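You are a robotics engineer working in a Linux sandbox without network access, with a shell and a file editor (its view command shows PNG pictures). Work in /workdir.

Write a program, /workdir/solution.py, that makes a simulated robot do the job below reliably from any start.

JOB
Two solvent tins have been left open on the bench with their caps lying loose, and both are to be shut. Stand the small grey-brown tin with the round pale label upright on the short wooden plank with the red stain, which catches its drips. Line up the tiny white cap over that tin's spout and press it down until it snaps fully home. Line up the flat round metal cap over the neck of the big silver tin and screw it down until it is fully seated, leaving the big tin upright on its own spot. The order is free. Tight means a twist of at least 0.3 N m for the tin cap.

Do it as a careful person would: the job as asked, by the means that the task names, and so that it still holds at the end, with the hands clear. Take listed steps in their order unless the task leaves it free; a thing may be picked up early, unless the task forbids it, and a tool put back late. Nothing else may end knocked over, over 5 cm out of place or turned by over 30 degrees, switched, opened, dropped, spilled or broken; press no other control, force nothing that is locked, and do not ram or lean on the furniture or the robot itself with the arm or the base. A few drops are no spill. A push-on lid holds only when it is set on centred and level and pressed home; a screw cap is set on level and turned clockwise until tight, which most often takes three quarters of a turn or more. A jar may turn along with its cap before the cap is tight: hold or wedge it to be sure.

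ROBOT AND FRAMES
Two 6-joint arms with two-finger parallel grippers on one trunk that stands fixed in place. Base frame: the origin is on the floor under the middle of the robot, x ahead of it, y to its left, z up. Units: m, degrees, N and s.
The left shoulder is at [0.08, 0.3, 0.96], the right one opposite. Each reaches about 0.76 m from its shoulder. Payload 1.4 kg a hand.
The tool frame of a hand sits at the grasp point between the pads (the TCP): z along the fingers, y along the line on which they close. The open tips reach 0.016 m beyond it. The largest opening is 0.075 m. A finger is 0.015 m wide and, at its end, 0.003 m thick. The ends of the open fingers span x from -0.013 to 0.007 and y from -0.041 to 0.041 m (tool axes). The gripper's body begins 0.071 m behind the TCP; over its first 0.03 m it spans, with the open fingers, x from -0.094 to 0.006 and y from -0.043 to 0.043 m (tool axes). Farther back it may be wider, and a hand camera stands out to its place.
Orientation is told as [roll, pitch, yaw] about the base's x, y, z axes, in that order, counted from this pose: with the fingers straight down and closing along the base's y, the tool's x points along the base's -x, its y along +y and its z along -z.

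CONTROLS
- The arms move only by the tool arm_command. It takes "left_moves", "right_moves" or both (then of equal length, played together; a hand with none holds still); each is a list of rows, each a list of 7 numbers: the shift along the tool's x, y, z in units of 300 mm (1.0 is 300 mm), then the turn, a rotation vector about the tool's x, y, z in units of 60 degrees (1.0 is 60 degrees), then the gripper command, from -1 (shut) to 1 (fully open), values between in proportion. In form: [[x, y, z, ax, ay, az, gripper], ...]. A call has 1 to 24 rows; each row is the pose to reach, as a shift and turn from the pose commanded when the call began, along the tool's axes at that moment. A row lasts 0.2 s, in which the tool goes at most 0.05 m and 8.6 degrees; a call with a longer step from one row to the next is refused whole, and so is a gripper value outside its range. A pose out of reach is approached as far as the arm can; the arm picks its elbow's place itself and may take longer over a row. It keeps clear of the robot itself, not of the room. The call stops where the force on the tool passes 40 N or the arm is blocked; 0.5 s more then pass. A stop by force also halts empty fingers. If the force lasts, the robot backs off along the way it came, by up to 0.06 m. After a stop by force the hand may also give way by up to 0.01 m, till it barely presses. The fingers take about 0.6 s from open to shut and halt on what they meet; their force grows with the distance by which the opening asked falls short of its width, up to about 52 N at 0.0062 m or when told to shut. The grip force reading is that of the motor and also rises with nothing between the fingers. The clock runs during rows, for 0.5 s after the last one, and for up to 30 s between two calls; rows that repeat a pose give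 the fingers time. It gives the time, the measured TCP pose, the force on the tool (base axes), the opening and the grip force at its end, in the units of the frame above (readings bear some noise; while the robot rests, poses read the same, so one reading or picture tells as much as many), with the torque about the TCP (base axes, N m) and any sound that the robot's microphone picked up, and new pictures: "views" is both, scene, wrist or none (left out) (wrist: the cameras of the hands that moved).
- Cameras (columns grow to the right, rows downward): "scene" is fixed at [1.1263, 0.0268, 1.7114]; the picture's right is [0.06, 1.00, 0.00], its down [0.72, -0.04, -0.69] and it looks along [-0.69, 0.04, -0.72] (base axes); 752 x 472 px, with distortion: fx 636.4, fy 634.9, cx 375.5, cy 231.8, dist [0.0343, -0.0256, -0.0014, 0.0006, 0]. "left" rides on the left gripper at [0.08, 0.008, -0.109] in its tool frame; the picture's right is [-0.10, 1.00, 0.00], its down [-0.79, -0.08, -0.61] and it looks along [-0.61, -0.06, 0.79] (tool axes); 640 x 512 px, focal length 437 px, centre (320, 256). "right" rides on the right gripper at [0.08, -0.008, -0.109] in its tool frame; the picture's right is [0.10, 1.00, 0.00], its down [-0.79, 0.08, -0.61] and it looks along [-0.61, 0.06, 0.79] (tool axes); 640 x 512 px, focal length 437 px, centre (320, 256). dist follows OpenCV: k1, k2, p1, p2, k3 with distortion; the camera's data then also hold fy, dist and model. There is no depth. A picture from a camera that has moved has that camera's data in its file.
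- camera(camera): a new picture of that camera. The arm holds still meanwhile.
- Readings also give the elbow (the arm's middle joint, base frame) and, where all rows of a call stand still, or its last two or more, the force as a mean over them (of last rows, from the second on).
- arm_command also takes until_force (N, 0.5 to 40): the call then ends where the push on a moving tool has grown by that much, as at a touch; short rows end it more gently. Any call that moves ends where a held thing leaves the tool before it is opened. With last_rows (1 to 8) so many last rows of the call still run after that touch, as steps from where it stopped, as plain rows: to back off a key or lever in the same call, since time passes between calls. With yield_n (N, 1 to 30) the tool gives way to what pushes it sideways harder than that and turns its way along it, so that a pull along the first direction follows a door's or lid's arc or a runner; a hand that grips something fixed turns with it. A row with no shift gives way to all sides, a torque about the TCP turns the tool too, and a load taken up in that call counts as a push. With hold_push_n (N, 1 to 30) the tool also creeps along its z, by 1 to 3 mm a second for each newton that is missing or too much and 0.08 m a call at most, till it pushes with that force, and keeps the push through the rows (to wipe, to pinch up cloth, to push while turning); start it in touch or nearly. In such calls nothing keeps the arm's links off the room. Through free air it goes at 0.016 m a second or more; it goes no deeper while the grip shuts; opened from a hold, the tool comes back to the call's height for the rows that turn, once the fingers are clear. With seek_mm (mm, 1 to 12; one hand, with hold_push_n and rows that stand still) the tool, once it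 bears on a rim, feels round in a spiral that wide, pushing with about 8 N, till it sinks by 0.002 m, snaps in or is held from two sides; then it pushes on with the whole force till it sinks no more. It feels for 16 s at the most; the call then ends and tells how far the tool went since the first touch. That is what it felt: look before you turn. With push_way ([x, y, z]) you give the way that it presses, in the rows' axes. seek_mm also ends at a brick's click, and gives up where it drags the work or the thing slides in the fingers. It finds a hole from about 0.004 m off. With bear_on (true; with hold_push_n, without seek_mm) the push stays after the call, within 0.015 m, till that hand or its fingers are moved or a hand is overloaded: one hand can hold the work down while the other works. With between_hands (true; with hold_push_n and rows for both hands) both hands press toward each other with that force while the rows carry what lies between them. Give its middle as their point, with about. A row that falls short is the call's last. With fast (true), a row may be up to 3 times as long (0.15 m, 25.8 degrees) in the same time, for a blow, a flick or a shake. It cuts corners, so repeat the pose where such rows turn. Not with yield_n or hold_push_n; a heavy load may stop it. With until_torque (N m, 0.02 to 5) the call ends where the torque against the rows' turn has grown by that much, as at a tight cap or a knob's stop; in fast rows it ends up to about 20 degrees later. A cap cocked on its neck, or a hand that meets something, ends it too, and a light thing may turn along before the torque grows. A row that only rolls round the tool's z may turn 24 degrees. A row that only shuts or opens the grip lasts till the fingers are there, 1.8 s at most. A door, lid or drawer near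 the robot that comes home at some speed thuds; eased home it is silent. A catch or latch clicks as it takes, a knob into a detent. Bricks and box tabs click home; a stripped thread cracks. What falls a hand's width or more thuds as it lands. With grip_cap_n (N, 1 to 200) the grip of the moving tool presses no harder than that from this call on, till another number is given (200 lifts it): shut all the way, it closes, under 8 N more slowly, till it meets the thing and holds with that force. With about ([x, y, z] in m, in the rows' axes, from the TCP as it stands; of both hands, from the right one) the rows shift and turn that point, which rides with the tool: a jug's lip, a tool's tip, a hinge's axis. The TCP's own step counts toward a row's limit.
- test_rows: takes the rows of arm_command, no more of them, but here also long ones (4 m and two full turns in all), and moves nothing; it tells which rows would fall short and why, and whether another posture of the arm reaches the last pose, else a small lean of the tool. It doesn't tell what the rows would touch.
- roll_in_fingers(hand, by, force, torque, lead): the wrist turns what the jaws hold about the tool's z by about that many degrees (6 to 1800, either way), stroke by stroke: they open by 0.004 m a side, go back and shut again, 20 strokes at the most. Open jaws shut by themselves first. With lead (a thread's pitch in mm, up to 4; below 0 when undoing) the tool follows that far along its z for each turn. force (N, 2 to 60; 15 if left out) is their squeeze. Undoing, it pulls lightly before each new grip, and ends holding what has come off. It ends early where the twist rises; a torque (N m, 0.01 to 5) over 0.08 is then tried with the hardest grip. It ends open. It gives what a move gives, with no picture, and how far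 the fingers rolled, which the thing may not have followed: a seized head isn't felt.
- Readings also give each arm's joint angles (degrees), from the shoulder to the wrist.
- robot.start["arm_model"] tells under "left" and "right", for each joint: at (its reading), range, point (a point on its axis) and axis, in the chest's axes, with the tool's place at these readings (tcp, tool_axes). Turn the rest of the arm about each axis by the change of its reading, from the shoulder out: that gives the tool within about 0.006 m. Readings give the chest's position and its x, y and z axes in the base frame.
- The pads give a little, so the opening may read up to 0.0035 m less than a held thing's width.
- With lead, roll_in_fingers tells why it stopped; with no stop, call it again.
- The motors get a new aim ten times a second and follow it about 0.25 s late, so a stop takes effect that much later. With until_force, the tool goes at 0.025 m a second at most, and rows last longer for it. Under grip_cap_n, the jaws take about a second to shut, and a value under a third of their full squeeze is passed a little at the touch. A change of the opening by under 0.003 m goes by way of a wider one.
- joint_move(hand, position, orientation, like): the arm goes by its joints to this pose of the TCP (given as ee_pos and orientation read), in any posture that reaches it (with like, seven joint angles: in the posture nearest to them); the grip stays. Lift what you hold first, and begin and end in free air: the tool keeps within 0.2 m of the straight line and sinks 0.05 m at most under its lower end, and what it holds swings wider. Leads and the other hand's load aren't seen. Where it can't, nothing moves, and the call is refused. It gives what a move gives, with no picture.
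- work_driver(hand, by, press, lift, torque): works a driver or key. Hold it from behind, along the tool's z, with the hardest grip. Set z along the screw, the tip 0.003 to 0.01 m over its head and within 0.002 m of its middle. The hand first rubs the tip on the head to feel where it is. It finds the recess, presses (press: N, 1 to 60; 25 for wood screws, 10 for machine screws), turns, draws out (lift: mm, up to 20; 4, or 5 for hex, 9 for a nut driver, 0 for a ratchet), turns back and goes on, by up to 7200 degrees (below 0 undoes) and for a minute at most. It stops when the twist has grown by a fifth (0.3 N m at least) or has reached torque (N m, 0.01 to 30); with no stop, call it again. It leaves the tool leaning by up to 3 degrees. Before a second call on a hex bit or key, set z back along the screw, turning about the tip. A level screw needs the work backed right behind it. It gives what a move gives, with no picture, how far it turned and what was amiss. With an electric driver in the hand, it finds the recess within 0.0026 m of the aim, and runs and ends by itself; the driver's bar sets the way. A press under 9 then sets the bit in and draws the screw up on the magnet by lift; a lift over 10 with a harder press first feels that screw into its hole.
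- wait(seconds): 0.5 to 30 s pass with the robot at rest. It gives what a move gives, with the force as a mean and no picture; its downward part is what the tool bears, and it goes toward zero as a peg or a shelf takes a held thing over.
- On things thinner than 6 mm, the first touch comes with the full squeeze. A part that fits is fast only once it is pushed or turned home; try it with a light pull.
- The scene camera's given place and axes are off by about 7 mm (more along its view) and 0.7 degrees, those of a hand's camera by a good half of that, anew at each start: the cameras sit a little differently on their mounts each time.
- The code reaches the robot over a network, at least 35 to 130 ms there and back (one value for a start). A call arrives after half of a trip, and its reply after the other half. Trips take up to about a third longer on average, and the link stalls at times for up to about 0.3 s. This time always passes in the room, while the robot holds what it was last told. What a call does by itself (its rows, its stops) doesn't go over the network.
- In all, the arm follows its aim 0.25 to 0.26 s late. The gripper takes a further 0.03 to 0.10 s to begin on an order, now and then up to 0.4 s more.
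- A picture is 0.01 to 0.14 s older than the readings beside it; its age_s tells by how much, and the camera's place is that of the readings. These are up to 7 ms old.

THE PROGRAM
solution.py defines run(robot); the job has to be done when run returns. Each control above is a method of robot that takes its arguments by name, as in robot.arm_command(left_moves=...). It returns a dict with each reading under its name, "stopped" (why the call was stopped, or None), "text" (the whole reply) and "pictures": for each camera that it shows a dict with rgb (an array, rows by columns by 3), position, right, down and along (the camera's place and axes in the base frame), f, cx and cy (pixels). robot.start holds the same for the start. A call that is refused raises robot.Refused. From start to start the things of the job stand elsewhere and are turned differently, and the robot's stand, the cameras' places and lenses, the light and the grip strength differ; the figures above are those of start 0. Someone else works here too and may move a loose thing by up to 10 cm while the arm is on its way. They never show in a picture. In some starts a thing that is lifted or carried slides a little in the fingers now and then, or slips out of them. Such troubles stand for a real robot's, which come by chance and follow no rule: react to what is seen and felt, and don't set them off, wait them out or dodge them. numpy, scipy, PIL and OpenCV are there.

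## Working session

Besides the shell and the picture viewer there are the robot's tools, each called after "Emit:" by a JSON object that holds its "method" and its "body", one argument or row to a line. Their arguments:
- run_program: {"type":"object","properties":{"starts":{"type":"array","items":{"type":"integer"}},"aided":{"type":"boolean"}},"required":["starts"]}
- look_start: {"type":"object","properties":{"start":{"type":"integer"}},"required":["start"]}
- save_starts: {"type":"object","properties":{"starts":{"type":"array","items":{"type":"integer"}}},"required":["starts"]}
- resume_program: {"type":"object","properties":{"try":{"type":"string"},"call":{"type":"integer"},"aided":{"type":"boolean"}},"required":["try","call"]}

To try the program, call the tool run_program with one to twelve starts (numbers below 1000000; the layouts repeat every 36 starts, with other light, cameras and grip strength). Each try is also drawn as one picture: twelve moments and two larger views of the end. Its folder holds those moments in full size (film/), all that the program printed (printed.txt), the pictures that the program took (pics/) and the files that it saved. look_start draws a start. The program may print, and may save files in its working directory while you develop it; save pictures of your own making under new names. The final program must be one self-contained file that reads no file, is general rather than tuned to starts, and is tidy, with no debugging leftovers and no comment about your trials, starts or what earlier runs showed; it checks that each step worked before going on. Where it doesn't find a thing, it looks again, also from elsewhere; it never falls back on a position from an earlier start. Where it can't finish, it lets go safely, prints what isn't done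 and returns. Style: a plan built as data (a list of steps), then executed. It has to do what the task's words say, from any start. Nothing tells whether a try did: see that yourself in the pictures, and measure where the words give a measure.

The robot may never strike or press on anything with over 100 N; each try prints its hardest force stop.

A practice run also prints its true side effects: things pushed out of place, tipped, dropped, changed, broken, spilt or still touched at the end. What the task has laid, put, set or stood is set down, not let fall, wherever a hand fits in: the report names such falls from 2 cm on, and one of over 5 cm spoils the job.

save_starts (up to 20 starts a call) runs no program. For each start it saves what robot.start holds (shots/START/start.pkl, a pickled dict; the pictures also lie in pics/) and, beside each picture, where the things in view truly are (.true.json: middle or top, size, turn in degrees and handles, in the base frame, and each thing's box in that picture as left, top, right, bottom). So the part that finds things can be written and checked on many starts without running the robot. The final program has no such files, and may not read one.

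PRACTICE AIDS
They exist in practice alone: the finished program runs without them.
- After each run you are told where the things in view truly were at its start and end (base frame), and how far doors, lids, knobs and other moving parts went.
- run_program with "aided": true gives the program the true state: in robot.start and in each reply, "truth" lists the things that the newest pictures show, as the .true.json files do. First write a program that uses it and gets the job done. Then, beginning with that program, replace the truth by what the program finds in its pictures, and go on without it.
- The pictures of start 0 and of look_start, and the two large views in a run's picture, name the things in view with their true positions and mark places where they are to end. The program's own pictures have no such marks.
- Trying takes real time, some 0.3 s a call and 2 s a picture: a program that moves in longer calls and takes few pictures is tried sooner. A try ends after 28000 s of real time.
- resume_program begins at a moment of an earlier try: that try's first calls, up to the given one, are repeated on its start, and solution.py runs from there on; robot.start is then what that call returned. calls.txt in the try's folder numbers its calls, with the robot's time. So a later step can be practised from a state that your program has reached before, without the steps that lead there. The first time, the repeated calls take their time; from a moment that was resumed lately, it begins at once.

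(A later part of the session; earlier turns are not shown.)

Emit:
{"method": "run_program", "body": {
  "starts": [20016,20019,20022,20025,20028,20031,20034,20037,20040,20043,20046,20049]
}}

```text
start 20016: the program ran to its end; ended at 595 s after 356 calls; force stops 0; side effects: none; picture: runs/036_start20016/film.png
truly, at the start (base frame, m): naphtha tin middle [0.62, 0.08, 0.962], turned -90.0 degrees; finish test plank middle [0.666, 0.246, 0.91], turned -102.0 degrees; thinner tin middle [0.64, -0.12, 0.993], turned -90.0 degrees; spout cap middle [0.57, 0.15, 0.908], turned -90.0 degrees; tin cap middle [0.58, -0.02, 0.906], turned -90.0 degrees; nine volt battery middle [0.81, 0.235, 0.924], turned -90.0 degrees; spare pickup middle [0.83, 0.3, 0.908], turned -82.0 degrees; grimy bridge cover middle [0.825, 0.4, 0.908], turned -78.0 degrees
truly, at the end (base frame, m): naphtha tin middle [0.672, 0.246, 0.982], turned -95.0 degrees; finish test plank middle [0.666, 0.246, 0.91], turned -102.0 degrees; thinner tin middle [0.637, -0.12, 0.993], turned -90.0 degrees; tin cap middle [0.637, -0.145, 1.083], turned -33.0 degrees; spout cap middle [0.672, 0.246, 1.04], turned -104.0 degrees
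truly, parts that move: cleaner start button slides from 0 (shut) to 3 (open) mm: -0 at the start, -0 to -0 on the way, -0 at the end; heat dial turns from 0 (shut) to 240 (open) degrees: 0 at the start, 0 to 0 on the way, 0 at the end

start 20019: the program ran to its end; ended at 672 s after 414 calls; force stops 0; side effects: none; picture: runs/036_start20019/film.png
truly, at the start (base frame, m): naphtha tin middle [0.62, -0.02, 0.962], turned -90.0 degrees; finish test plank middle [0.614, 0.222, 0.91], turned 56.0 degrees; thinner tin middle [0.64, -0.22, 0.993], turned -90.0 degrees; tin cap middle [0.58, -0.12, 0.906], turned -90.0 degrees; spout cap middle [0.57, 0.05, 0.908], turned -90.0 degrees; grimy bridge cover middle [0.825, 0.3, 0.908], turned -78.0 degrees; solder spool middle [0.82, -0.23, 0.917], turned -150.0 degrees; spare pickup middle [0.83, 0.2, 0.908], turned -82.0 degrees; nine volt battery middle [0.81, 0.135, 0.924], turned -90.0 degrees
truly, at the end (base frame, m): naphtha tin middle [0.614, 0.223, 0.982], turned -98.0 degrees; finish test plank middle [0.614, 0.222, 0.91], turned 56.0 degrees; thinner tin middle [0.641, -0.22, 0.993], turned -89.0 degrees; spout cap middle [0.614, 0.223, 1.04], turned -106.0 degrees; tin cap middle [0.641, -0.245, 1.083], turned 9.0 degrees
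truly, parts that move: cleaner start button slides from 0 (shut) to 3 (open) mm: -0 at the start, -0 to -0 on the way, -0 at the end; heat dial turns from 0 (shut) to 240 (open) degrees: 0 at the start, 0 to 0 on the way, 0 at the end

start 20022: the program ran to its end; ended at 608 s after 357 calls; force stops 0; side effects: none; picture: runs/036_start20022/film.png
truly, at the start (base frame, m): naphtha tin middle [0.62, 0.03, 0.962], turned -90.0 degrees; finish test plank middle [0.689, 0.244, 0.91], turned 132.0 degrees; thinner tin middle [0.64, -0.17, 0.993], turned -90.0 degrees; spout cap middle [0.57, 0.1, 0.908], turned -90.0 degrees; tin cap middle [0.58, -0.07, 0.906], turned -90.0 degrees; nine volt battery middle [0.81, 0.185, 0.924], turned -90.0 degrees; grimy bridge cover middle [0.825, 0.35, 0.908], turned -78.0 degrees; spare pickup middle [0.83, 0.25, 0.908], turned -82.0 degrees
truly, at the end (base frame, m): naphtha tin middle [0.691, 0.244, 0.982], turned -94.0 degrees; finish test plank middle [0.689, 0.244, 0.91], turned 132.0 degrees; thinner tin middle [0.639, -0.171, 0.993], turned -90.0 degrees; tin cap middle [0.639, -0.196, 1.083], turned 3.0 degrees; spout cap middle [0.691, 0.244, 1.04], turned -100.0 degrees
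truly, parts that move: cleaner start button slides from 0 (shut) to 3 (open) mm: -0 at the start, -0 to -0 on the way, -0 at the end; heat dial turns from 0 (shut) to 240 (open) degrees: 0 at the start, 0 to 0 on the way, 0 at the end; meter dial turns from 0 (shut) to 100 (open) degrees: 0 at the start, 0 to 0 on the way, 0 at the end
Trouble with 'bring the big tin within reach of both hands': a move was stopped: stopped in row 2 (right hand): the held thing lef

start 20025: the program ran to its end; ended at 620 s after 363 calls; force stops 0; side effects: none; picture: runs/036_start20025/film.png
truly, at the start (base frame, m): naphtha tin middle [0.67, 0.08, 0.962], turned -90.0 degrees; finish test plank middle [0.747, 0.302, 0.91], turned -121.0 degrees; thinner tin middle [0.69, -0.12, 0.993], turned -90.0 degrees; spout cap middle [0.62, 0.15, 0.908], turned -90.0 degrees; tin cap middle [0.63, -0.02, 0.906], turned -90.0 degrees
truly, at the end (base frame, m): naphtha tin middle [0.745, 0.301, 0.982], turned -88.0 degrees; finish test plank middle [0.747, 0.302, 0.91], turned -121.0 degrees; thinner tin middle [0.689, -0.119, 0.993], turned -88.0 degrees; tin cap middle [0.69, -0.144, 1.083], turned -15.0 degrees; spout cap middle [0.745, 0.301, 1.04], turned -93.0 degrees
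truly, parts that move: cleaner start button slides from 0 (shut) to 3 (open) mm: -0 at the start, -0 to -0 on the way, -0 at the end; heat dial turns from 0 (shut) to 240 (open) degrees: 0 at the start, 0 to 0 on the way, 0 at the end

start 20028: the program ran to its end; ended at 605 s after 367 calls; force stops 0; side effects: none; picture: runs/036_start20028/film.png
truly, at the start (base frame, m): naphtha tin middle [0.52, -0.07, 0.962], turned -90.0 degrees; finish test plank middle [0.553, 0.228, 0.91], turned -61.0 degrees; thinner tin middle [0.54, -0.27, 0.993], turned -90.0 degrees; tin cap middle [0.48, -0.17, 0.906], turned -90.0 degrees; spout cap middle [0.47, 0.0, 0.908], turned -90.0 degrees; grimy bridge cover middle [0.725, 0.25, 0.908], turned -78.0 degrees
truly, at the end (base frame, m): naphtha tin middle [0.556, 0.229, 0.982], turned -98.0 degrees; finish test plank middle [0.553, 0.228, 0.91], turned -61.0 degrees; thinner tin middle [0.535, -0.27, 0.993], turned -89.0 degrees; tin cap middle [0.535, -0.295, 1.083], turned -34.0 degrees; spout cap middle [0.556, 0.229, 1.04], turned -110.0 degrees
truly, parts that move: cleaner start button slides from 0 (shut) to 3 (open) mm: -0 at the start, -0 to -0 on the way, -0 at the end; heat dial turns from 0 (shut) to 240 (open) degrees: 0 at the start, 0 to 0 on the way, 0 at the end; meter dial turns from 0 (shut) to 100 (open) degrees: 0 at the start, 0 to 0 on the way, 0 at the end

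start 20031: the program ran to its end; ended at 581 s after 350 calls; force stops 0; side effects: none; picture: runs/036_start20031/film.png
truly, at the start (base frame, m): naphtha tin middle [0.62, 0.08, 0.962], turned -90.0 degrees; finish test plank middle [0.662, 0.373, 0.91], turned 50.0 degrees; thinner tin middle [0.64, -0.12, 0.993], turned -90.0 degrees; spout cap middle [0.57, 0.15, 0.908], turned -90.0 degrees; tin cap middle [0.58, -0.02, 0.906], turned -90.0 degrees; nine volt battery middle [0.81, 0.235, 0.924], turned -90.0 degrees; spare pickup middle [0.83, 0.3, 0.908], turned -82.0 degrees; grimy bridge cover middle [0.825, 0.4, 0.908], turned -78.0 degrees
truly, at the end (base frame, m): naphtha tin middle [0.662, 0.373, 0.982], turned -82.0 degrees; finish test plank middle [0.662, 0.373, 0.91], turned 50.0 degrees; thinner tin middle [0.635, -0.117, 0.993], turned -90.0 degrees; spout cap middle [0.662, 0.373, 1.04], turned -88.0 degrees; tin cap middle [0.635, -0.142, 1.083], turned -23.0 degrees
truly, parts that move: cleaner start button slides from 0 (shut) to 3 (open) mm: -0 at the start, -0 to -0 on the way, -0 at the end; heat dial turns from 0 (shut) to 240 (open) degrees: 0 at the start, 0 to 0 on the way, 0 at the end; meter dial turns from 0 (shut) to 100 (open) degrees: 0 at the start, 0 to 0 on the way, 0 at the end

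start 20034: the program ran to its end; ended at 499 s after 305 calls; force stops 0; side effects: none; picture: runs/036_start20034/film.png
truly, at the start (base frame, m): naphtha tin middle [0.57, 0.03, 0.962], turned -90.0 degrees; finish test plank middle [0.531, 0.286, 0.91], turned 159.0 degrees; thinner tin middle [0.59, -0.17, 0.993], turned -90.0 degrees; spout cap middle [0.52, 0.1, 0.908], turned -90.0 degrees; tin cap middle [0.53, -0.07, 0.906], turned -90.0 degrees; parts dish middle [0.8, 0.5, 0.921], turned -90.0 degrees
truly, at the end (base frame, m): naphtha tin middle [0.534, 0.286, 0.982], turned -91.0 degrees; finish test plank middle [0.531, 0.286, 0.91], turned 159.0 degrees; thinner tin middle [0.589, -0.173, 0.993], turned -85.0 degrees; spout cap middle [0.534, 0.286, 1.04], turned -96.0 degrees; tin cap middle [0.591, -0.198, 1.083], turned 17.0 degrees
truly, parts that move: cleaner start button slides from 0 (shut) to 3 (open) mm: -0 at the start, -0 to -0 on the way, -0 at the end; heat dial turns from 0 (shut) to 240 (open) degrees: 0 at the start, 0 to 0 on the way, 0 at the end; meter dial turns from 0 (shut) to 100 (open) degrees: 0 at the start, 0 to 0 on the way, 0 at the end

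start 20037: the program ran to its end; ended at 572 s after 360 calls; force stops 0; side effects: none; picture: runs/036_start20037/film.png
truly, at the start (base frame, m): naphtha tin middle [0.57, -0.02, 0.962], turned -90.0 degrees; finish test plank middle [0.584, 0.213, 0.91], turned -19.0 degrees; thinner tin middle [0.59, -0.22, 0.993], turned -90.0 degrees; tin cap middle [0.53, -0.12, 0.906], turned -90.0 degrees; spout cap middle [0.52, 0.05, 0.908], turned -90.0 degrees; solder spool middle [0.77, -0.23, 0.917], turned -150.0 degrees; spare pickup middle [0.78, 0.2, 0.908], turned -82.0 degrees; nine volt battery middle [0.76, 0.135, 0.924], turned -90.0 degrees; wiring block middle [0.78, -0.135, 0.916], turned -90.0 degrees; iron cord middle [0.805, -0.429, 0.906]
truly, at the end (base frame, m): naphtha tin middle [0.592, 0.212, 0.982], turned -100.0 degrees; finish test plank middle [0.584, 0.213, 0.91], turned -19.0 degrees; thinner tin middle [0.583, -0.218, 0.993], turned -90.0 degrees; tin cap middle [0.583, -0.243, 1.083], turned -20.0 degrees; spout cap middle [0.592, 0.212, 1.04], turned -84.0 degrees
truly, parts that move: cleaner start button slides from 0 (shut) to 3 (open) mm: -0 at the start, -0 to -0 on the way, -0 at the end; heat dial turns from 0 (shut) to 240 (open) degrees: 0 at the start, 0 to 0 on the way, 0 at the end; meter dial turns from 0 (shut) to 100 (open) degrees: 0 at the start, 0 to 0 on the way, 0 at the end

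start 20040: the program ran to its end; ended at 584 s after 364 calls; force stops 0; side effects: none; picture: runs/036_start20040/film.png
truly, at the start (base frame, m): naphtha tin middle [0.57, -0.02, 0.962], turned -90.0 degrees; finish test plank middle [0.538, 0.249, 0.91], turned -29.0 degrees; thinner tin middle [0.59, -0.22, 0.993], turned -90.0 degrees; tin cap middle [0.53, -0.12, 0.906], turned -90.0 degrees; spout cap middle [0.52, 0.05, 0.908], turned -90.0 degrees; solder spool middle [0.77, -0.23, 0.917], turned -150.0 degrees; wiring block middle [0.78, -0.135, 0.916], turned -90.0 degrees; iron cord middle [0.805, -0.429, 0.906]
truly, at the end (base frame, m): naphtha tin middle [0.541, 0.248, 0.982], turned -96.0 degrees; finish test plank middle [0.538, 0.249, 0.91], turned -29.0 degrees; thinner tin middle [0.589, -0.223, 0.993], turned -89.0 degrees; spout cap middle [0.541, 0.248, 1.04], turned -77.0 degrees; tin cap middle [0.59, -0.248, 1.083], turned 14.0 degrees
truly, parts that move: cleaner start button slides from 0 (shut) to 3 (open) mm: -0 at the start, -0 to -0 on the way, -0 at the end; heat dial turns from 0 (shut) to 240 (open) degrees: 0 at the start, 0 to 0 on the way, 0 at the end; meter dial turns from 0 (shut) to 100 (open) degrees: 0 at the start, 0 to 0 on the way, 0 at the end

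start 20043: the program ran to its end; ended at 454 s after 284 calls; force stops 0; side effects: none; picture: runs/036_start20043/film.png
truly, at the start (base frame, m): naphtha tin middle [0.52, 0.03, 0.962], turned -90.0 degrees; finish test plank middle [0.466, 0.175, 0.91], turned 176.0 degrees; thinner tin middle [0.54, -0.17, 0.993], turned -90.0 degrees; spout cap middle [0.47, 0.1, 0.908], turned -90.0 degrees; tin cap middle [0.48, -0.07, 0.906], turned -90.0 degrees; grimy bridge cover middle [0.725, 0.35, 0.908], turned -78.0 degrees; nine volt battery middle [0.71, 0.185, 0.924], turned -90.0 degrees; spare pickup middle [0.73, 0.25, 0.908], turned -82.0 degrees; solder spool middle [0.72, -0.18, 0.917], turned -150.0 degrees
truly, at the end (base frame, m): naphtha tin middle [0.47, 0.174, 0.982], turned -107.0 degrees; finish test plank middle [0.466, 0.175, 0.91], turned 176.0 degrees; thinner tin middle [0.54, -0.17, 0.993], turned -91.0 degrees; spout cap middle [0.47, 0.174, 1.04], turned -112.0 degrees; tin cap middle [0.539, -0.195, 1.083], turned 18.0 degrees

start 20046: the program ran to its end; ended at 575 s after 366 calls; force stops 0; side effects: none; picture: runs/036_start20046/film.png
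truly, at the start (base frame, m): naphtha tin middle [0.57, -0.02, 0.962], turned -90.0 degrees; finish test plank middle [0.546, 0.213, 0.91], turned 148.0 degrees; thinner tin middle [0.59, -0.22, 0.993], turned -90.0 degrees; tin cap middle [0.53, -0.12, 0.906], turned -90.0 degrees; spout cap middle [0.52, 0.05, 0.908], turned -90.0 degrees; grimy bridge cover middle [0.775, 0.3, 0.908], turned -78.0 degrees; solder spool middle [0.77, -0.23, 0.917], turned -150.0 degrees; spare pickup middle [0.78, 0.2, 0.908], turned -82.0 degrees; nine volt battery middle [0.76, 0.135, 0.924], turned -90.0 degrees; wiring block middle [0.78, -0.135, 0.916], turned -90.0 degrees; iron cord middle [0.805, -0.429, 0.906]; parts dish middle [0.8, 0.45, 0.921], turned -90.0 degrees
truly, at the end (base frame, m): naphtha tin middle [0.549, 0.212, 0.982], turned -101.0 degrees; finish test plank middle [0.546, 0.213, 0.91], turned 148.0 degrees; thinner tin middle [0.587, -0.219, 0.993], turned -90.0 degrees; spout cap middle [0.549, 0.212, 1.04], turned -82.0 degrees; tin cap middle [0.587, -0.244, 1.083], turned -9.0 degrees
truly, parts that move: cleaner start button slides from 0 (shut) to 3 (open) mm: -0 at the start, -0 to -0 on the way, -0 at the end; heat dial turns from 0 (shut) to 240 (open) degrees: 0 at the start, 0 to 0 on the way, 0 at the end; meter dial turns from 0 (shut) to 100 (open) degrees: 0 at the start, 0 to 0 on the way, 0 at the end

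start 20049: the program ran to its end; ended at 626 s after 364 calls; force stops 0; side effects: none; picture: runs/036_start20049/film.png
truly, at the start (base frame, m): naphtha tin middle [0.62, 0.08, 0.962], turned -90.0 degrees; finish test plank middle [0.589, 0.314, 0.91], turned -106.0 degrees; thinner tin middle [0.64, -0.12, 0.993], turned -90.0 degrees; spout cap middle [0.57, 0.15, 0.908], turned -90.0 degrees; tin cap middle [0.58, -0.02, 0.906], turned -90.0 degrees; nine volt battery middle [0.81, 0.235, 0.924], turned -90.0 degrees; spare pickup middle [0.83, 0.3, 0.908], turned -82.0 degrees; grimy bridge cover middle [0.825, 0.4, 0.908], turned -78.0 degrees
truly, at the end (base frame, m): naphtha tin middle [0.59, 0.315, 0.982], turned -88.0 degrees; finish test plank middle [0.589, 0.314, 0.91], turned -106.0 degrees; thinner tin middle [0.643, -0.117, 0.993], turned -89.0 degrees; spout cap middle [0.59, 0.315, 1.04], turned -93.0 degrees; tin cap middle [0.643, -0.142, 1.083], turned -19.0 degrees
truly, parts that move: cleaner start button slides from 0 (shut) to 3 (open) mm: -0 at the start, -0 to -0 on the way, -0 at the end; heat dial turns from 0 (shut) to 240 (open) degrees: 0 at the start, 0 to 0 on the way, 0 at the end
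```

```bash
cd /workdir; python3 dev/summ.py 036; grep -n -B14 -A12 "^Trouble" runs/036_start20022/log.txt | cut -c1-230
```

```text
20016 press:3o/1pl/snap13 stand:1.3,4. bring set:4o/2pl screw:5x T.32 .36 .41 .27 .52 .62 .66 max-free [0.13] leave
20019 press:9o/3pl/snap13 stand:0.8,-4.3 bring bring set:4o/1pl screw:5x T.29 .37 .4 .46 .51 .53 .54 max-free [0.16] leave
20022 press:4o/1pl/snap13 stand:1.4,-3.2 bring ! set:3o/1pl screw:5x T.06 .1 .22 .34 .49 .52 .59 max-free [0.15] leave
20025 press:5o/1pl/snap13 stand:2.3,3.1 bring set:4o/1pl screw:5x T.26 .32 .35 .45 .51 .55 .56 max-free [0.14] leave
20028 press:6o/2pl/snap9 stand:-0.,2.4 bring set:3o/1pl screw:6x T.31 .33 .44 .44 .5 .57 .64 max-free [0.15] leave
20031 press:3o/1pl/snap9 stand:0.,-4.2 bring set:2o/1pl screw:6x T.42 .42 .46 .49 .56 .5 .53 max-free [0.11] leave
20034 press:9o/3pl/snap13 stand:1.3,-0.2 set:4o/1pl screw:4x T.05 .26 .33 .41 .47 .57 .58 max-free [0.12]
20037 press:6o/2pl/snap9 stand:-0.7,0.5 bring set:4o/1pl screw:5x T.08 .09 .21 .43 .49 .53 .59 max-free [0.15] leave
20040 press:10o/2pl/snap13 stand:0.6,1.2 bring set:5o/1pl screw:5x T.1 .1 .12 .24 .49 .52 .59 max-free [0.15] leave
20043 press:3o/1pl/snap13 stand:-0.8,-0.1 set:4o/1pl screw:4x T.11 .11 .2 .4 .41 .54 .63 max-free [0.16]
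20046 press:8o/2pl/snap9 stand:-0.3,-2. bring set:2o/1pl screw:5x T.07 .24 .4 .43 .46 .53 .59 max-free [0.29] leave
20049 press:5o/2pl/snap13 stand:0.2,0.1 bring set:5o/1pl screw:5x T.26 .3 .36 .43 .52 .44 .64 max-free [0.15] leave
62-111[204]     ~ l F 0.0 yaw -5 dp [ 2.2 -0.5  5. ] dR [ 0.  -1.1 -0. ] T 0.07 w 0.046 f [14.4, -0.4, 2.9]
63-112[205]     ~ l F 0.0 yaw -5 dp [ 0.8 -0.   1.1] dR [-0.  -0.4 -0.1] T 0.04 w 0.046 f [4.5, -0.8, 1.8]
64-112[205]   release left
65-114[209]     ~ l F 0.0 yaw -5 dp [ 0.4  1.  -0.5] dR [ 0.1 -0.2  0.2] T 0.04 w 0.0749 f [-3.5, 1.3, -2.4]
66-138[254] FOUND bench 0.8959 edge 0.5 big tin [ 652. -168.  895.] -90 s0.49; small tin [700. 245. 916.] 85 s0.44; plank [699. 246. 895.] 132 s0.55; metal cap [591. -69. 896.] 0 s0.67; white cap [ 701.  245. 1028.] 0 s0.53
67-138[254] STEP bring the big tin within reach of both hands
68-138[254] SLIDE to [ 637. -153.  895.] -78
69-138[254] move_in right neck [ 645. -195. 1087.] yaw 13 pitch 60 margin 27
70-141[263]     match r 141 big tin [ 0. -1.] s0.61
71-143[264]     match r 143 big tin [-0.1 -0.2] s0.63
72-145[268]   grasp neck 0.025 F 53.4 dp [ 0.4  0.9 -0.6]
73-146[270]     ~ r F -5.0 yaw 13 dp [ 0.7 -0.  -1.1] dR [ 0.  -0.1 -0.1] T 0.0 w 0.025 f [-13.0, -2.0, -11.7]
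74-147[273]     ~ r F -5.0 yaw 25 dp [ 6.5 -5.6  0.9] dR [-0.7 -1.2 -1.1] T -0.12 w 0.025 f [6.6, 0.2, -0.8]
75-148[274]     ~ r F -5.0 yaw 25 dp [ 6.6 -4.7  2.9] dR [-0.7 -1.5 -0.8] T 0.14 w 0.0255 f [14.3, 0.4, 3.0]
76:Trouble with 'bring the big tin within reach of both hands': a move was stopped: stopped in row 2 (right hand): the held thing left the tool; the commanded pose is now the measured one.
77-151[277]     ~ r F 0.0 yaw 24 dp [ 0.2 -0.1 -0.3] dR [ 0.2  0.2 -0.1] T 0.04 w 0.0001 f [-2.5, 0.1, 0.9]
78-151[277]   release right
79-153[281]     ~ r F 0.0 yaw 24 dp [ 1.7 -0.9 -1.6] dR [ 0.  -0.1 -0.2] T -0.11 w 0.025 f [8.4, 1.0, 5.3]
80-172[310] FOUND bench 0.8959 edge 0.5 big tin [ 637. -154.  895.] -80 s0.50; small tin [700. 244. 916.] 85 s0.44; plank [699. 246. 895.] 132 s0.55; metal cap [591. -68. 896.] 0 s0.66; white cap [ 701.  245. 1028.] 0 s0.53
81-172[310] STEP set the metal cap on the big tin's neck
82-172[310] move_in right metal cap [584. -69. 912.] yaw 4 pitch 58 margin 64
83-175[320]     match r 175 metal cap [0.4 0.3] s0.81
84-177[322]     match r 177 metal cap [-0.2  0.3] s0.69
85-179[325]   grasp metal cap 0.03 F 53.7 dp [-0.1  0.6 -0.9]
86-184[344]   watch left [ 586.  -80. 1116.] yaw -115 pitch 73
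87-185[344]     match l 185 big tin [ 0.1 -1.1] s0.49
88-187[344]     match r 186 metal cap [-0.3  2.9] s0.44
```

Emit:
{"method": "run_program", "body": {
  "starts": [20017,20020,20023,20026,20029,20032,20035,20038,20041,20044,20047,20050],
  "aided": true
}}

```text
start 20017: the program ran to its end; ended at 590 s after 348 calls; force stops 0; side effects: none; picture: runs/037_start20017/film.png
truly, at the start (base frame, m): naphtha tin middle [0.62, 0.03, 0.962], turned -90.0 degrees; finish test plank middle [0.667, 0.173, 0.91], turned -100.0 degrees; thinner tin middle [0.64, -0.17, 0.993], turned -90.0 degrees; spout cap middle [0.57, 0.1, 0.908], turned -90.0 degrees; tin cap middle [0.58, -0.07, 0.906], turned -90.0 degrees; nine volt battery middle [0.81, 0.185, 0.924], turned -90.0 degrees; solder spool middle [0.82, -0.18, 0.917], turned -150.0 degrees
truly, at the end (base frame, m): naphtha tin middle [0.666, 0.174, 0.982], turned -102.0 degrees; finish test plank middle [0.667, 0.173, 0.91], turned -100.0 degrees; thinner tin middle [0.642, -0.17, 0.993], turned -90.0 degrees; tin cap middle [0.642, -0.195, 1.083], turned 14.0 degrees; spout cap middle [0.666, 0.174, 1.04], turned -107.0 degrees
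truly, parts that move: meter dial turns from 0 (shut) to 100 (open) degrees: 0 at the start, 0 to 0 on the way, 0 at the end; cleaner start button slides from 0 (shut) to 3 (open) mm: -0 at the start, -0 to -0 on the way, -0 at the end; heat dial turns from 0 (shut) to 240 (open) degrees: 0 at the start, 0 to 0 on the way, 0 at the end

start 20020: the program ran to its end; ended at 587 s after 356 calls; force stops 0; side effects: none; picture: runs/037_start20020/film.png
truly, at the start (base frame, m): naphtha tin middle [0.62, 0.03, 0.962], turned -90.0 degrees; finish test plank middle [0.622, 0.331, 0.91], turned 50.0 degrees; thinner tin middle [0.64, -0.17, 0.993], turned -90.0 degrees; spout cap middle [0.57, 0.1, 0.908], turned -90.0 degrees; tin cap middle [0.58, -0.07, 0.906], turned -90.0 degrees; nine volt battery middle [0.81, 0.185, 0.924], turned -90.0 degrees; grimy bridge cover middle [0.825, 0.35, 0.908], turned -78.0 degrees; spare pickup middle [0.83, 0.25, 0.908], turned -82.0 degrees; solder spool middle [0.82, -0.18, 0.917], turned -150.0 degrees
truly, at the end (base frame, m): naphtha tin middle [0.624, 0.331, 0.982], turned -86.0 degrees; finish test plank middle [0.622, 0.331, 0.91], turned 50.0 degrees; thinner tin middle [0.641, -0.172, 0.993], turned -90.0 degrees; spout cap middle [0.624, 0.331, 1.04], turned -91.0 degrees; tin cap middle [0.641, -0.197, 1.083], turned 1.0 degrees
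truly, parts that move: cleaner start button slides from 0 (shut) to 3 (open) mm: -0 at the start, -0 to -0 on the way, -0 at the end; heat dial turns from 0 (shut) to 240 (open) degrees: 0 at the start, 0 to 0 on the way, 0 at the end; meter dial turns from 0 (shut) to 100 (open) degrees: 0 at the start, 0 to 0 on the way, 0 at the end

start 20023: the program ran to its end; ended at 481 s after 292 calls; force stops 0; side effects: none; picture: runs/037_start20023/film.png
truly, at the start (base frame, m): naphtha tin middle [0.62, 0.08, 0.962], turned -90.0 degrees; finish test plank middle [0.589, 0.405, 0.91], turned 15.0 degrees; thinner tin middle [0.64, -0.12, 0.993], turned -90.0 degrees; spout cap middle [0.57, 0.15, 0.908], turned -90.0 degrees; tin cap middle [0.58, -0.02, 0.906], turned -90.0 degrees
truly, at the end (base frame, m): naphtha tin middle [0.613, 0.411, 0.982], turned -78.0 degrees; finish test plank middle [0.589, 0.405, 0.91], turned 15.0 degrees; thinner tin middle [0.639, -0.12, 0.993], turned -84.0 degrees; spout cap middle [0.613, 0.411, 1.04], turned -82.0 degrees; tin cap middle [0.642, -0.145, 1.083], turned -1.0 degrees
truly, parts that move: cleaner start button slides from 0 (shut) to 3 (open) mm: -0 at the start, -0 to -0 on the way, -0 at the end; meter dial turns from 0 (shut) to 100 (open) degrees: 0 at the start, 0 to 0 on the way, 0 at the end

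start 20026: the program ran to its end; ended at 710 s after 410 calls; force stops 0; side effects: none; picture: runs/037_start20026/film.png
truly, at the start (base frame, m): naphtha tin middle [0.62, -0.02, 0.962], turned -90.0 degrees; finish test plank middle [0.579, 0.276, 0.91], turned -104.0 degrees; thinner tin middle [0.64, -0.22, 0.993], turned -90.0 degrees; tin cap middle [0.58, -0.12, 0.906], turned -90.0 degrees; spout cap middle [0.57, 0.05, 0.908], turned -90.0 degrees; grimy bridge cover middle [0.825, 0.3, 0.908], turned -78.0 degrees; solder spool middle [0.82, -0.23, 0.917], turned -150.0 degrees; spare pickup middle [0.83, 0.2, 0.908], turned -82.0 degrees; nine volt battery middle [0.81, 0.135, 0.924], turned -90.0 degrees
truly, at the end (base frame, m): naphtha tin middle [0.58, 0.277, 0.982], turned -93.0 degrees; finish test plank middle [0.579, 0.276, 0.91], turned -104.0 degrees; thinner tin middle [0.641, -0.221, 0.993], turned -88.0 degrees; spout cap middle [0.58, 0.277, 1.04], turned -91.0 degrees; tin cap middle [0.642, -0.246, 1.083], turned -9.0 degrees
truly, parts that move: cleaner start button slides from 0 (shut) to 3 (open) mm: -0 at the start, -0 to -0 on the way, -0 at the end; heat dial turns from 0 (shut) to 240 (open) degrees: 0 at the start, 0 to 0 on the way, 0 at the end

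start 20029: the program ran to its end; ended at 490 s after 303 calls; force stops 0; side effects: none; picture: runs/037_start20029/film.png
truly, at the start (base frame, m): naphtha tin middle [0.57, 0.08, 0.962], turned -90.0 degrees; finish test plank middle [0.548, 0.291, 0.91], turned -157.0 degrees; thinner tin middle [0.59, -0.12, 0.993], turned -90.0 degrees; spout cap middle [0.52, 0.15, 0.908], turned -90.0 degrees; tin cap middle [0.53, -0.02, 0.906], turned -90.0 degrees; iron cord middle [0.805, -0.329, 0.906]; solder spool middle [0.77, -0.13, 0.917], turned -150.0 degrees; red probe lead middle [0.803, 0.145, 0.903]
truly, at the end (base frame, m): naphtha tin middle [0.551, 0.291, 0.982], turned -91.0 degrees; finish test plank middle [0.548, 0.291, 0.91], turned -157.0 degrees; thinner tin middle [0.581, -0.125, 0.993], turned -86.0 degrees; spout cap middle [0.551, 0.291, 1.04], turned -95.0 degrees; tin cap middle [0.582, -0.15, 1.083], turned 3.0 degrees
truly, parts that move: cleaner start button slides from 0 (shut) to 3 (open) mm: -0 at the start, -0 to -0 on the way, -0 at the end; meter dial turns from 0 (shut) to 100 (open) degrees: 0 at the start, 0 to 0 on the way, 0 at the end

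start 20032: the program ran to its end; ended at 452 s after 278 calls; force stops 0; side effects: none; picture: runs/037_start20032/film.png
truly, at the start (base frame, m): naphtha tin middle [0.57, 0.03, 0.962], turned -90.0 degrees; finish test plank middle [0.543, 0.324, 0.91], turned -116.0 degrees; thinner tin middle [0.59, -0.17, 0.993], turned -90.0 degrees; spout cap middle [0.52, 0.1, 0.908], turned -90.0 degrees; tin cap middle [0.53, -0.07, 0.906], turned -90.0 degrees; nine volt battery middle [0.76, 0.185, 0.924], turned -90.0 degrees; solder spool middle [0.77, -0.18, 0.917], turned -150.0 degrees; iron cord middle [0.805, -0.379, 0.906]; wiring block middle [0.78, -0.085, 0.916], turned -90.0 degrees
truly, at the end (base frame, m): naphtha tin middle [0.548, 0.324, 0.982], turned -87.0 degrees; finish test plank middle [0.543, 0.324, 0.91], turned -116.0 degrees; thinner tin middle [0.591, -0.171, 0.993], turned -84.0 degrees; spout cap middle [0.548, 0.324, 1.04], turned -90.0 degrees; tin cap middle [0.594, -0.196, 1.083], turned 14.0 degrees
truly, parts that move: meter dial turns from 0 (shut) to 100 (open) degrees: 0 at the start, 0 to 0 on the way, 0 at the end; cleaner start button slides from 0 (shut) to 3 (open) mm: -0 at the start, -0 to -0 on the way, -0 at the end; heat dial turns from 0 (shut) to 240 (open) degrees: 0 at the start, 0 to 0 on the way, 0 at the end

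start 20035: the program ran to its end; ended at 566 s after 346 calls; force stops 0; side effects: none; picture: runs/037_start20035/film.png
truly, at the start (base frame, m): naphtha tin middle [0.57, -0.02, 0.962], turned -90.0 degrees; finish test plank middle [0.51, 0.28, 0.91], turned -3.0 degrees; thinner tin middle [0.59, -0.22, 0.993], turned -90.0 degrees; tin cap middle [0.53, -0.12, 0.906], turned -90.0 degrees; spout cap middle [0.52, 0.05, 0.908], turned -90.0 degrees; solder spool middle [0.77, -0.23, 0.917], turned -150.0 degrees; wiring block middle [0.78, -0.135, 0.916], turned -90.0 degrees; iron cord middle [0.805, -0.429, 0.906]
truly, at the end (base frame, m): naphtha tin middle [0.512, 0.28, 0.982], turned -93.0 degrees; finish test plank middle [0.51, 0.28, 0.91], turned -3.0 degrees; thinner tin middle [0.584, -0.222, 0.993], turned -89.0 degrees; spout cap middle [0.512, 0.28, 1.04], turned -73.0 degrees; tin cap middle [0.584, -0.247, 1.083], turned 10.0 degrees
truly, parts that move: cleaner start button slides from 0 (shut) to 3 (open) mm: -0 at the start, -0 to -0 on the way, -0 at the end; heat dial turns from 0 (shut) to 240 (open) degrees: 0 at the start, 0 to 0 on the way, 0 at the end; meter dial turns from 0 (shut) to 100 (open) degrees: 0 at the start, 0 to 0 on the way, 0 at the end

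start 20038: the program ran to its end; ended at 744 s after 423 calls; force stops 0; side effects: none; picture: runs/037_start20038/film.png
truly, at the start (base frame, m): naphtha tin middle [0.62, -0.02, 0.962], turned -90.0 degrees; finish test plank middle [0.641, 0.304, 0.91], turned 90.0 degrees; thinner tin middle [0.64, -0.22, 0.993], turned -90.0 degrees; tin cap middle [0.58, -0.12, 0.906], turned -90.0 degrees; spout cap middle [0.57, 0.05, 0.908], turned -90.0 degrees; grimy bridge cover middle [0.825, 0.3, 0.908], turned -78.0 degrees; solder spool middle [0.82, -0.23, 0.917], turned -150.0 degrees; spare pickup middle [0.83, 0.2, 0.908], turned -82.0 degrees; nine volt battery middle [0.81, 0.135, 0.924], turned -90.0 degrees
truly, at the end (base frame, m): naphtha tin middle [0.645, 0.305, 0.982], turned -89.0 degrees; finish test plank middle [0.641, 0.304, 0.91], turned 91.0 degrees; thinner tin middle [0.642, -0.223, 0.993], turned -89.0 degrees; spout cap middle [0.645, 0.305, 1.04], turned -89.0 degrees; tin cap middle [0.642, -0.248, 1.083], turned 15.0 degrees
truly, parts that move: cleaner start button slides from 0 (shut) to 3 (open) mm: -0 at the start, -0 to -0 on the way, -0 at the end; ultrasonic cleaner lid turns from 0 (shut) to 98 (open) degrees: -0 at the start, -0 to -0 on the way, -0 at the end; heat dial turns from 0 (shut) to 240 (open) degrees: 0 at the start, 0 to 0 on the way, 0 at the end

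start 20041: the program ran to its end; ended at 697 s after 412 calls; force stops 0; side effects: none; picture: runs/037_start20041/film.png
truly, at the start (base frame, m): naphtha tin middle [0.62, 0.03, 0.962], turned -90.0 degrees; finish test plank middle [0.611, 0.226, 0.91], turned -89.0 degrees; thinner tin middle [0.64, -0.17, 0.993], turned -90.0 degrees; spout cap middle [0.57, 0.1, 0.908], turned -90.0 degrees; tin cap middle [0.58, -0.07, 0.906], turned -90.0 degrees; nine volt battery middle [0.81, 0.185, 0.924], turned -90.0 degrees; grimy bridge cover middle [0.825, 0.35, 0.908], turned -78.0 degrees; spare pickup middle [0.83, 0.25, 0.908], turned -82.0 degrees; solder spool middle [0.82, -0.18, 0.917], turned -150.0 degrees
truly, at the end (base frame, m): naphtha tin middle [0.613, 0.226, 0.982], turned -96.0 degrees; finish test plank middle [0.611, 0.226, 0.91], turned -89.0 degrees; thinner tin middle [0.637, -0.172, 0.993], turned -89.0 degrees; spout cap middle [0.613, 0.226, 1.04], turned -99.0 degrees; tin cap middle [0.637, -0.197, 1.083], turned -16.0 degrees
truly, parts that move: cleaner start button slides from 0 (shut) to 3 (open) mm: -0 at the start, -0 to -0 on the way, -0 at the end; heat dial turns from 0 (shut) to 240 (open) degrees: 0 at the start, 0 to 0 on the way, 0 at the end; meter dial turns from 0 (shut) to 100 (open) degrees: 0 at the start, 0 to 0 on the way, 0 at the end
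Trouble with 'set the metal cap on the big tin's neck': the right arm does not reach there.

start 20044: the program ran to its end; ended at 579 s after 365 calls; force stops 0; side effects: none; picture: runs/037_start20044/film.png
truly, at the start (base frame, m): naphtha tin middle [0.62, 0.03, 0.962], turned -90.0 degrees; finish test plank middle [0.597, 0.222, 0.91], turned 171.0 degrees; thinner tin middle [0.64, -0.17, 0.993], turned -90.0 degrees; spout cap middle [0.57, 0.1, 0.908], turned -90.0 degrees; tin cap middle [0.58, -0.07, 0.906], turned -90.0 degrees
truly, at the end (base frame, m): naphtha tin middle [0.602, 0.222, 0.982], turned -98.0 degrees; finish test plank middle [0.597, 0.222, 0.91], turned 171.0 degrees; thinner tin middle [0.642, -0.17, 0.993], turned -88.0 degrees; spout cap middle [0.602, 0.222, 1.04], turned -105.0 degrees; tin cap middle [0.643, -0.195, 1.083], turned 15.0 degrees
truly, parts that move: meter dial turns from 0 (shut) to 100 (open) degrees: 0 at the start, 0 to 0 on the way, 0 at the end; cleaner start button slides from 0 (shut) to 3 (open) mm: -0 at the start, -0 to -0 on the way, -0 at the end; heat dial turns from 0 (shut) to 240 (open) degrees: 0 at the start, 0 to 0 on the way, 0 at the end

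start 20047: the program ran to its end; ended at 728 s after 426 calls; force stops 0; side effects: none; picture: runs/037_start20047/film.png
truly, at the start (base frame, m): naphtha tin middle [0.67, -0.02, 0.962], turned -90.0 degrees; finish test plank middle [0.598, 0.214, 0.91], turned -107.0 degrees; thinner tin middle [0.69, -0.22, 0.993], turned -90.0 degrees; tin cap middle [0.63, -0.12, 0.906], turned -90.0 degrees; spout cap middle [0.62, 0.05, 0.908], turned -90.0 degrees
truly, at the end (base frame, m): naphtha tin middle [0.6, 0.212, 0.982], turned -101.0 degrees; finish test plank middle [0.598, 0.214, 0.91], turned -107.0 degrees; thinner tin middle [0.691, -0.221, 0.993], turned -89.0 degrees; spout cap middle [0.6, 0.212, 1.04], turned -110.0 degrees; tin cap middle [0.691, -0.246, 1.083], turned -9.0 degrees
truly, parts that move: heat dial turns from 0 (shut) to 240 (open) degrees: 0 at the start, 0 to 0 on the way, 0 at the end

start 20050: the program ran to its end; ended at 552 s after 334 calls; force stops 0; side effects: none; picture: runs/037_start20050/film.png
truly, at the start (base frame, m): naphtha tin middle [0.57, 0.03, 0.962], turned -90.0 degrees; finish test plank middle [0.615, 0.309, 0.91], turned 164.0 degrees; thinner tin middle [0.59, -0.17, 0.993], turned -90.0 degrees; tin cap middle [0.53, -0.07, 0.906], turned -90.0 degrees; grimy bridge cover middle [0.775, 0.35, 0.908], turned -78.0 degrees; nine volt battery middle [0.76, 0.185, 0.924], turned -90.0 degrees; spare pickup middle [0.78, 0.25, 0.908], turned -82.0 degrees; solder spool middle [0.77, -0.18, 0.917], turned -150.0 degrees; iron cord middle [0.805, -0.379, 0.906]; wiring block middle [0.78, -0.085, 0.916], turned -90.0 degrees; nine volt battery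 middle [0.82, 0.185, 0.924], turned -80.0 degrees
truly, at the end (base frame, m): naphtha tin middle [0.621, 0.309, 0.982], turned -90.0 degrees; finish test plank middle [0.615, 0.309, 0.91], turned 164.0 degrees; thinner tin middle [0.588, -0.17, 0.993], turned -84.0 degrees; tin cap middle [0.59, -0.195, 1.083], turned 16.0 degrees; spout cap middle [0.621, 0.309, 1.04], turned -93.0 degrees
truly, parts that move: cleaner start button slides from 0 (shut) to 3 (open) mm: -0 at the start, -0 to -0 on the way, -0 at the end; heat dial turns from 0 (shut) to 240 (open) degrees: 0 at the start, 0 to 0 on the way, 0 at the end; meter dial turns from 0 (shut) to 100 (open) degrees: 0 at the start, 0 to 0 on the way, 0 at the end
```

```bash
cd /workdir; python3 dev/summ.py 037; grep -n -B34 -A12 "^Trouble" runs/037_start20041/log.txt | cut -c1-200 | grep -v "match . [0-9]* \(mouth\|big\)"; grep -A22 "STEP stand" runs/037_start20023/log.txt | cut -c1-260
```

```text
20017 press:3o/1pl/snap13 stand:0.2,-3.3 bring set:3o/1pl screw:5x T.06 .1 .09 .21 .54 .54 .55 max-free [0.15] leave
20020 press:5o/1pl/snap13 stand:0.5,1.2 bring set:2o/1pl screw:5x T.28 .42 .48 .45 .5 .56 .62 max-free [0.15] leave
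20023 press:4o/1pl/snap13 stand:0.6,1. set:5o/1pl screw:4x T.3 .33 .38 .46 .49 .59 .58 max-free [0.12]
20026 press:4o/1pl/snap13 stand:1.3,-0.8 bring bring set:3o/1pl screw:7x T.4 .47 .46 .42 .63 .48 .61 max-free [0.34] leave
20029 press:4o/1pl/snap13 stand:0.3,-0.4 set:8o/2pl screw:4x T.1 .33 .37 .46 .46 .54 .6 max-free [0.15]
20032 press:5o/1pl/snap9 stand:-0.1,2.3 set:2o/1pl screw:4x T.3 .31 .4 .41 .53 .58 .66 max-free [0.15]
20035 press:3o/1pl/snap13 stand:-0.6,0.1 bring set:3o/1pl screw:5x T.1 .29 .29 .41 .48 .5 .58 max-free [0.14] leave
20038 press:3o/1pl/snap13 stand:-0.1,-1.9 stand:0.,-3.8 bring bring set:3o/1pl screw:5x T.07 .08 .23 .47 .48 .55 .63 max-free [0.13] leave
20041 press:3o/1pl/snap9 stand:0.6,-0.3 bring set:1o/5pl ! set:4o/1pl screw:5x T.09 .07 .21 .4 .51 .6 .55 max-free [0.15] leave
20044 press:2o/1pl/snap13 stand:1.2,0.8 bring set:7o/1pl screw:5x T.14 .07 .1 .14 .43 .54 .59 max-free [0.15] leave
20047 press:2o/1pl/snap13 stand:0.7,2.1 bring bring bring set:4o/1pl screw:5x T.26 .29 .32 .43 .48 .55 .59 max-free [0.15] leave
20050 press:11o/4pl/snap13 stand:0.8,2.1 set:8o/4pl screw:4x T.3 .31 .38 .44 .5 .57 .63 max-free [0.12]
52-106[193]     ~ l F 0.0 yaw -7 dp [0.5 0.4 2.3] dR [ 0.1 -0.1  0. ] T 0.06 w 0.0462 f [5.5, -1.2, 0.3]
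53-107[194]     ~ l F 0.0 yaw -7 dp [ 2.2 -0.5  2.8] dR [-0.2 -0.6 -0.2] T -0.02 w 0.0462 f [-6.2, 0.5, -1.1]
54-108[195]     ~ l F 0.0 yaw -7 dp [2.7 0.1 3.9] dR [ 0.  -0.8 -0.1] T 0.0 w 0.0462 f [5.7, -0.5, 3.4]
55-109[195]     ~ l F 0.0 yaw -7 dp [ 1.4 -0.8  2.6] dR [ 0.  -0.7 -0.1] T -0.01 w 0.0462 f [9.5, -1.1, 2.8]
56-109[195]   release left
57-111[199]     ~ l F 0.0 yaw -7 dp [0.3 0.1 0.9] dR [ 0.1 -0.2  0.3] T -0.01 w 0.0748 f [6.0, -0.3, 2.2]
58-134[237] FOUND bench 0.8961 edge 0.493 big tin [ 651. -163.  895.] -89 s0.49; small tin [619. 232. 917.] 84 s0.42; plank [616. 232. 896.] 91 s0.55; metal cap [589. -64. 896.] 0 s0.66; white cap [ 6
59-134[237] STEP bring the big tin within reach of both hands
60-134[237] SLIDE to [ 651. -148.  895.] -77
61-134[237] move_in right neck [ 644. -190. 1087.] yaw 13 pitch 60 margin 23
64-142[254]   grasp neck 0.0251 F 58.4 dp [ 0.9 -0.2 -0.6]
65-143[255]     ~ r F -5.0 yaw 13 dp [ 1.6  0.  -0.6] dR [-0.  -0.3 -0.2] T -0.05 w 0.0251 f [-11.4, -1.8, -11.5]
66-144[259]     ~ r F -5.0 yaw 25 dp [ 1.8 -6.1  2. ] dR [-1.1 -0.5 -1.3] T -0.09 w 0.0251 f [3.5, 0.8, -1.2]
67-145[260]     ~ r F -5.0 yaw 25 dp [ 3.  -6.1  2. ] dR [-1.  -0.7 -0.8] T 0.04 w 0.0251 f [-0.4, -1.7, -5.6]
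68-146[261]     ~ r F 0.0 yaw 25 dp [-0.2 -2.9  0.9] dR [-0.1  0.  -0.7] T 0.01 w 0.0251 f [-8.8, -1.8, -0.8]
69-146[261]   release right
70-148[265]     ~ r F 0.0 yaw 25 dp [ 2.1 -1.  -1.5] dR [ 0.   0.1 -0.2] T -0.13 w 0.0501 f [0.8, 1.0, -0.6]
71-167[294] FOUND bench 0.8961 edge 0.493 big tin [ 650. -149.  896.] -78 s0.47; small tin [619. 232. 917.] 84 s0.43; plank [616. 232. 896.] 91 s0.55; metal cap [589. -64. 896.] 0 s0.64; white cap [ 6
72-167[294] STEP set the metal cap on the big tin's neck
73-167[294] move_in right metal cap [582. -67. 912.] yaw 24 pitch 61 margin 69
74-170[303]     match r 170 metal cap [ 1.  -0.5] s0.80
75-172[305]     match r 172 metal cap [-0.1 -1. ] s0.64
76-177[310]   grasp metal cap 0.0298 F 58.0 dp [1.6 0.6 2. ]
77-182[330]   watch left [ 597.  -89. 1073.] yaw -139 pitch 58
79-185[330]     match r 184 metal cap [1.3 0.4] s0.48
80-185[330]     match l 185 metal cap [-0.7 -0.6] s0.24
85-185[330]   OFFSET [-2.7 -0.9  8.1] dp [-1.6 -2.  -4.1] roll 0.0 tin cap:[[0.635, -0.184, 1.099], -102.0, 1, [1.093, 1.106]]
86:Trouble with 'set the metal cap on the big tin's neck': the right arm does not reach there.
87-186[331]     ~ l F 0.0 yaw -139 dp [-1.6 -1.8 -2. ] dR [-0.1  0.3 -0.4] T 0.1 w 0.0748 f [-4.0, 1.8, -2.0]
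88-186[331]   release left
89-188[334]     ~ l F 0.0 yaw -139 dp [-0.9 -1.6 -2.3] dR [0.1 0.3 0. ] T 0.11 w 0.0748 f [-14.1, 6.7, -5.2]
90-194[349]     ~ r F 0.0 yaw 24 dp [-4.9 -2.8 -2.8] dR [-0.2  0.2 -0. ] T -0.05 w 0.0298 f [-0.3, 0.5, 2.2]
91-195[350]     ~ r F 0.0 yaw 24 dp [-6.2 -3.3  2.1] dR [-0.3  0.5 -0. ] T 0.01 w 0.0298 f [0.9, 0.4, 2.2]
92-196[351]     ~ r F 0.0 yaw 24 dp [-5.  -2.8 10. ] dR [-0.1  0.1 -0. ] T 0.0 w 0.0298 f [-2.8, -0.6, -0.3]
93-197[352]     ~ r F 0.0 yaw 24 dp [-2.2 -1.5  8.7] dR [ 0.1 -0.3 -0. ] T 0.0 w 0.0298 f [-1.0, -0.2, -1.5]
94-197[352]   release right
95-199[355]     ~ r F 0.0 yaw 24 dp [ -6.2 -14.7 -21.6] dR [-2.5  3.8 -1.9] T -0.01 w 0.0546 f [7.5, 0.4, -2.9]
96-222[395] FOUND bench 0.8961 edge 0.493 big tin [ 650. -150.  896.] -78 s0.48; small tin [619. 232. 917.] 84 s0.43; plank [616. 232. 896.] 91 s0.55; metal cap [583. -62. 896.] 0 s0.67; white cap [ 6
97-222[395] STEP set the metal cap on the big tin's neck
98-222[395] move_in right metal cap [576. -65. 912.] yaw 24 pitch 61 margin 70
90[151] STEP stand the small tin on the plank
90[151] move_in left small tin [616.  87. 973.] yaw -2 pitch 45 margin 24
93[161]     match l 93 small tin [-1.6 -0.6] s0.43
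95[162]     match l 95 small tin [ 2.  -0.8] s0.38
97[167]   grasp small tin 0.0457 F 23.8 dp [ 0.6  0.6 -0.3]
102[189]   watch right [ 556.  284. 1021.] yaw 71 pitch 88
103[189]     match r 103 plank [ 1.7 -0.8] s0.65
104[191]     ~ l F 0.0 yaw 12 dp [0.6 0.4 1. ] dR [ 0.1 -0.  -0.3] T -0.01 w 0.0466 f [5.2, 2.2, 0.9]
105[192]     ~ l F 0.0 yaw 12 dp [ 0.4  0.4 -0. ] dR [ 0.1  0.1 -0.3] T -0.06 w 0.0466 f [7.2, 2.5, 1.2]
106[193]     ~ l F 0.0 yaw 12 dp [ 0.1  0.3 -0. ] dR [ 0.1  0.1 -0.3] T -0.01 w 0.0466 f [7.1, 2.1, 0.7]
107[194]     ~ l F 0.0 yaw 12 dp [1.5 0.6 5.7] dR [ 0.3 -0.7 -0.3] T -0.05 w 0.0466 f [6.5, 2.1, 1.3]
108[196]     ~ l F 0.0 yaw 12 dp [ 7.5  1.9 11.2] dR [ 0.5 -2.3  0. ] T -0.01 w 0.0466 f [5.5, 1.1, 5.4]
109[197]     ~ l F 0.0 yaw 12 dp [4.8 0.6 2.3] dR [ 0.2 -1.2  0. ] T -0.01 w 0.0466 f [-4.7, -1.4, -1.8]
109[197]   release left
111[201]     ~ l F 0.0 yaw 12 dp [0.6 0.7 0.9] dR [-0.  -0.2  0.2] T -0.05 w 0.0751 f [5.5, 0.9, 2.6]
134[242] FOUND bench 0.8977 edge 0.484 big tin [ 640. -114.  897.] -89 s0.50; small tin [606. 417. 918.] 100 s0.42; plank [583. 411. 898.] 16 s0.55; metal cap [578. -14. 898.] 0 s0.68; white cap [ 607.  417. 1030.] 0 s0.52
134[242] STEP set the metal cap on the big tin's neck
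134[242] move_in right metal cap [571. -18. 914.] yaw 29 pitch 61 margin 67
137[251]     match r 137 metal cap [ 0.3 -0. ] s0.82
139[253]     match r 139 metal cap [ 0.4 -0.9] s0.64
142[257]   grasp metal cap 0.03 F 50.0 dp [-0.5 -0.1 -1.4]
147[274]   watch left [ 614.  -40. 1157.] yaw -63 pitch 72
148[274]     match l 148 big tin [-0.5 -0. ] s0.54
```

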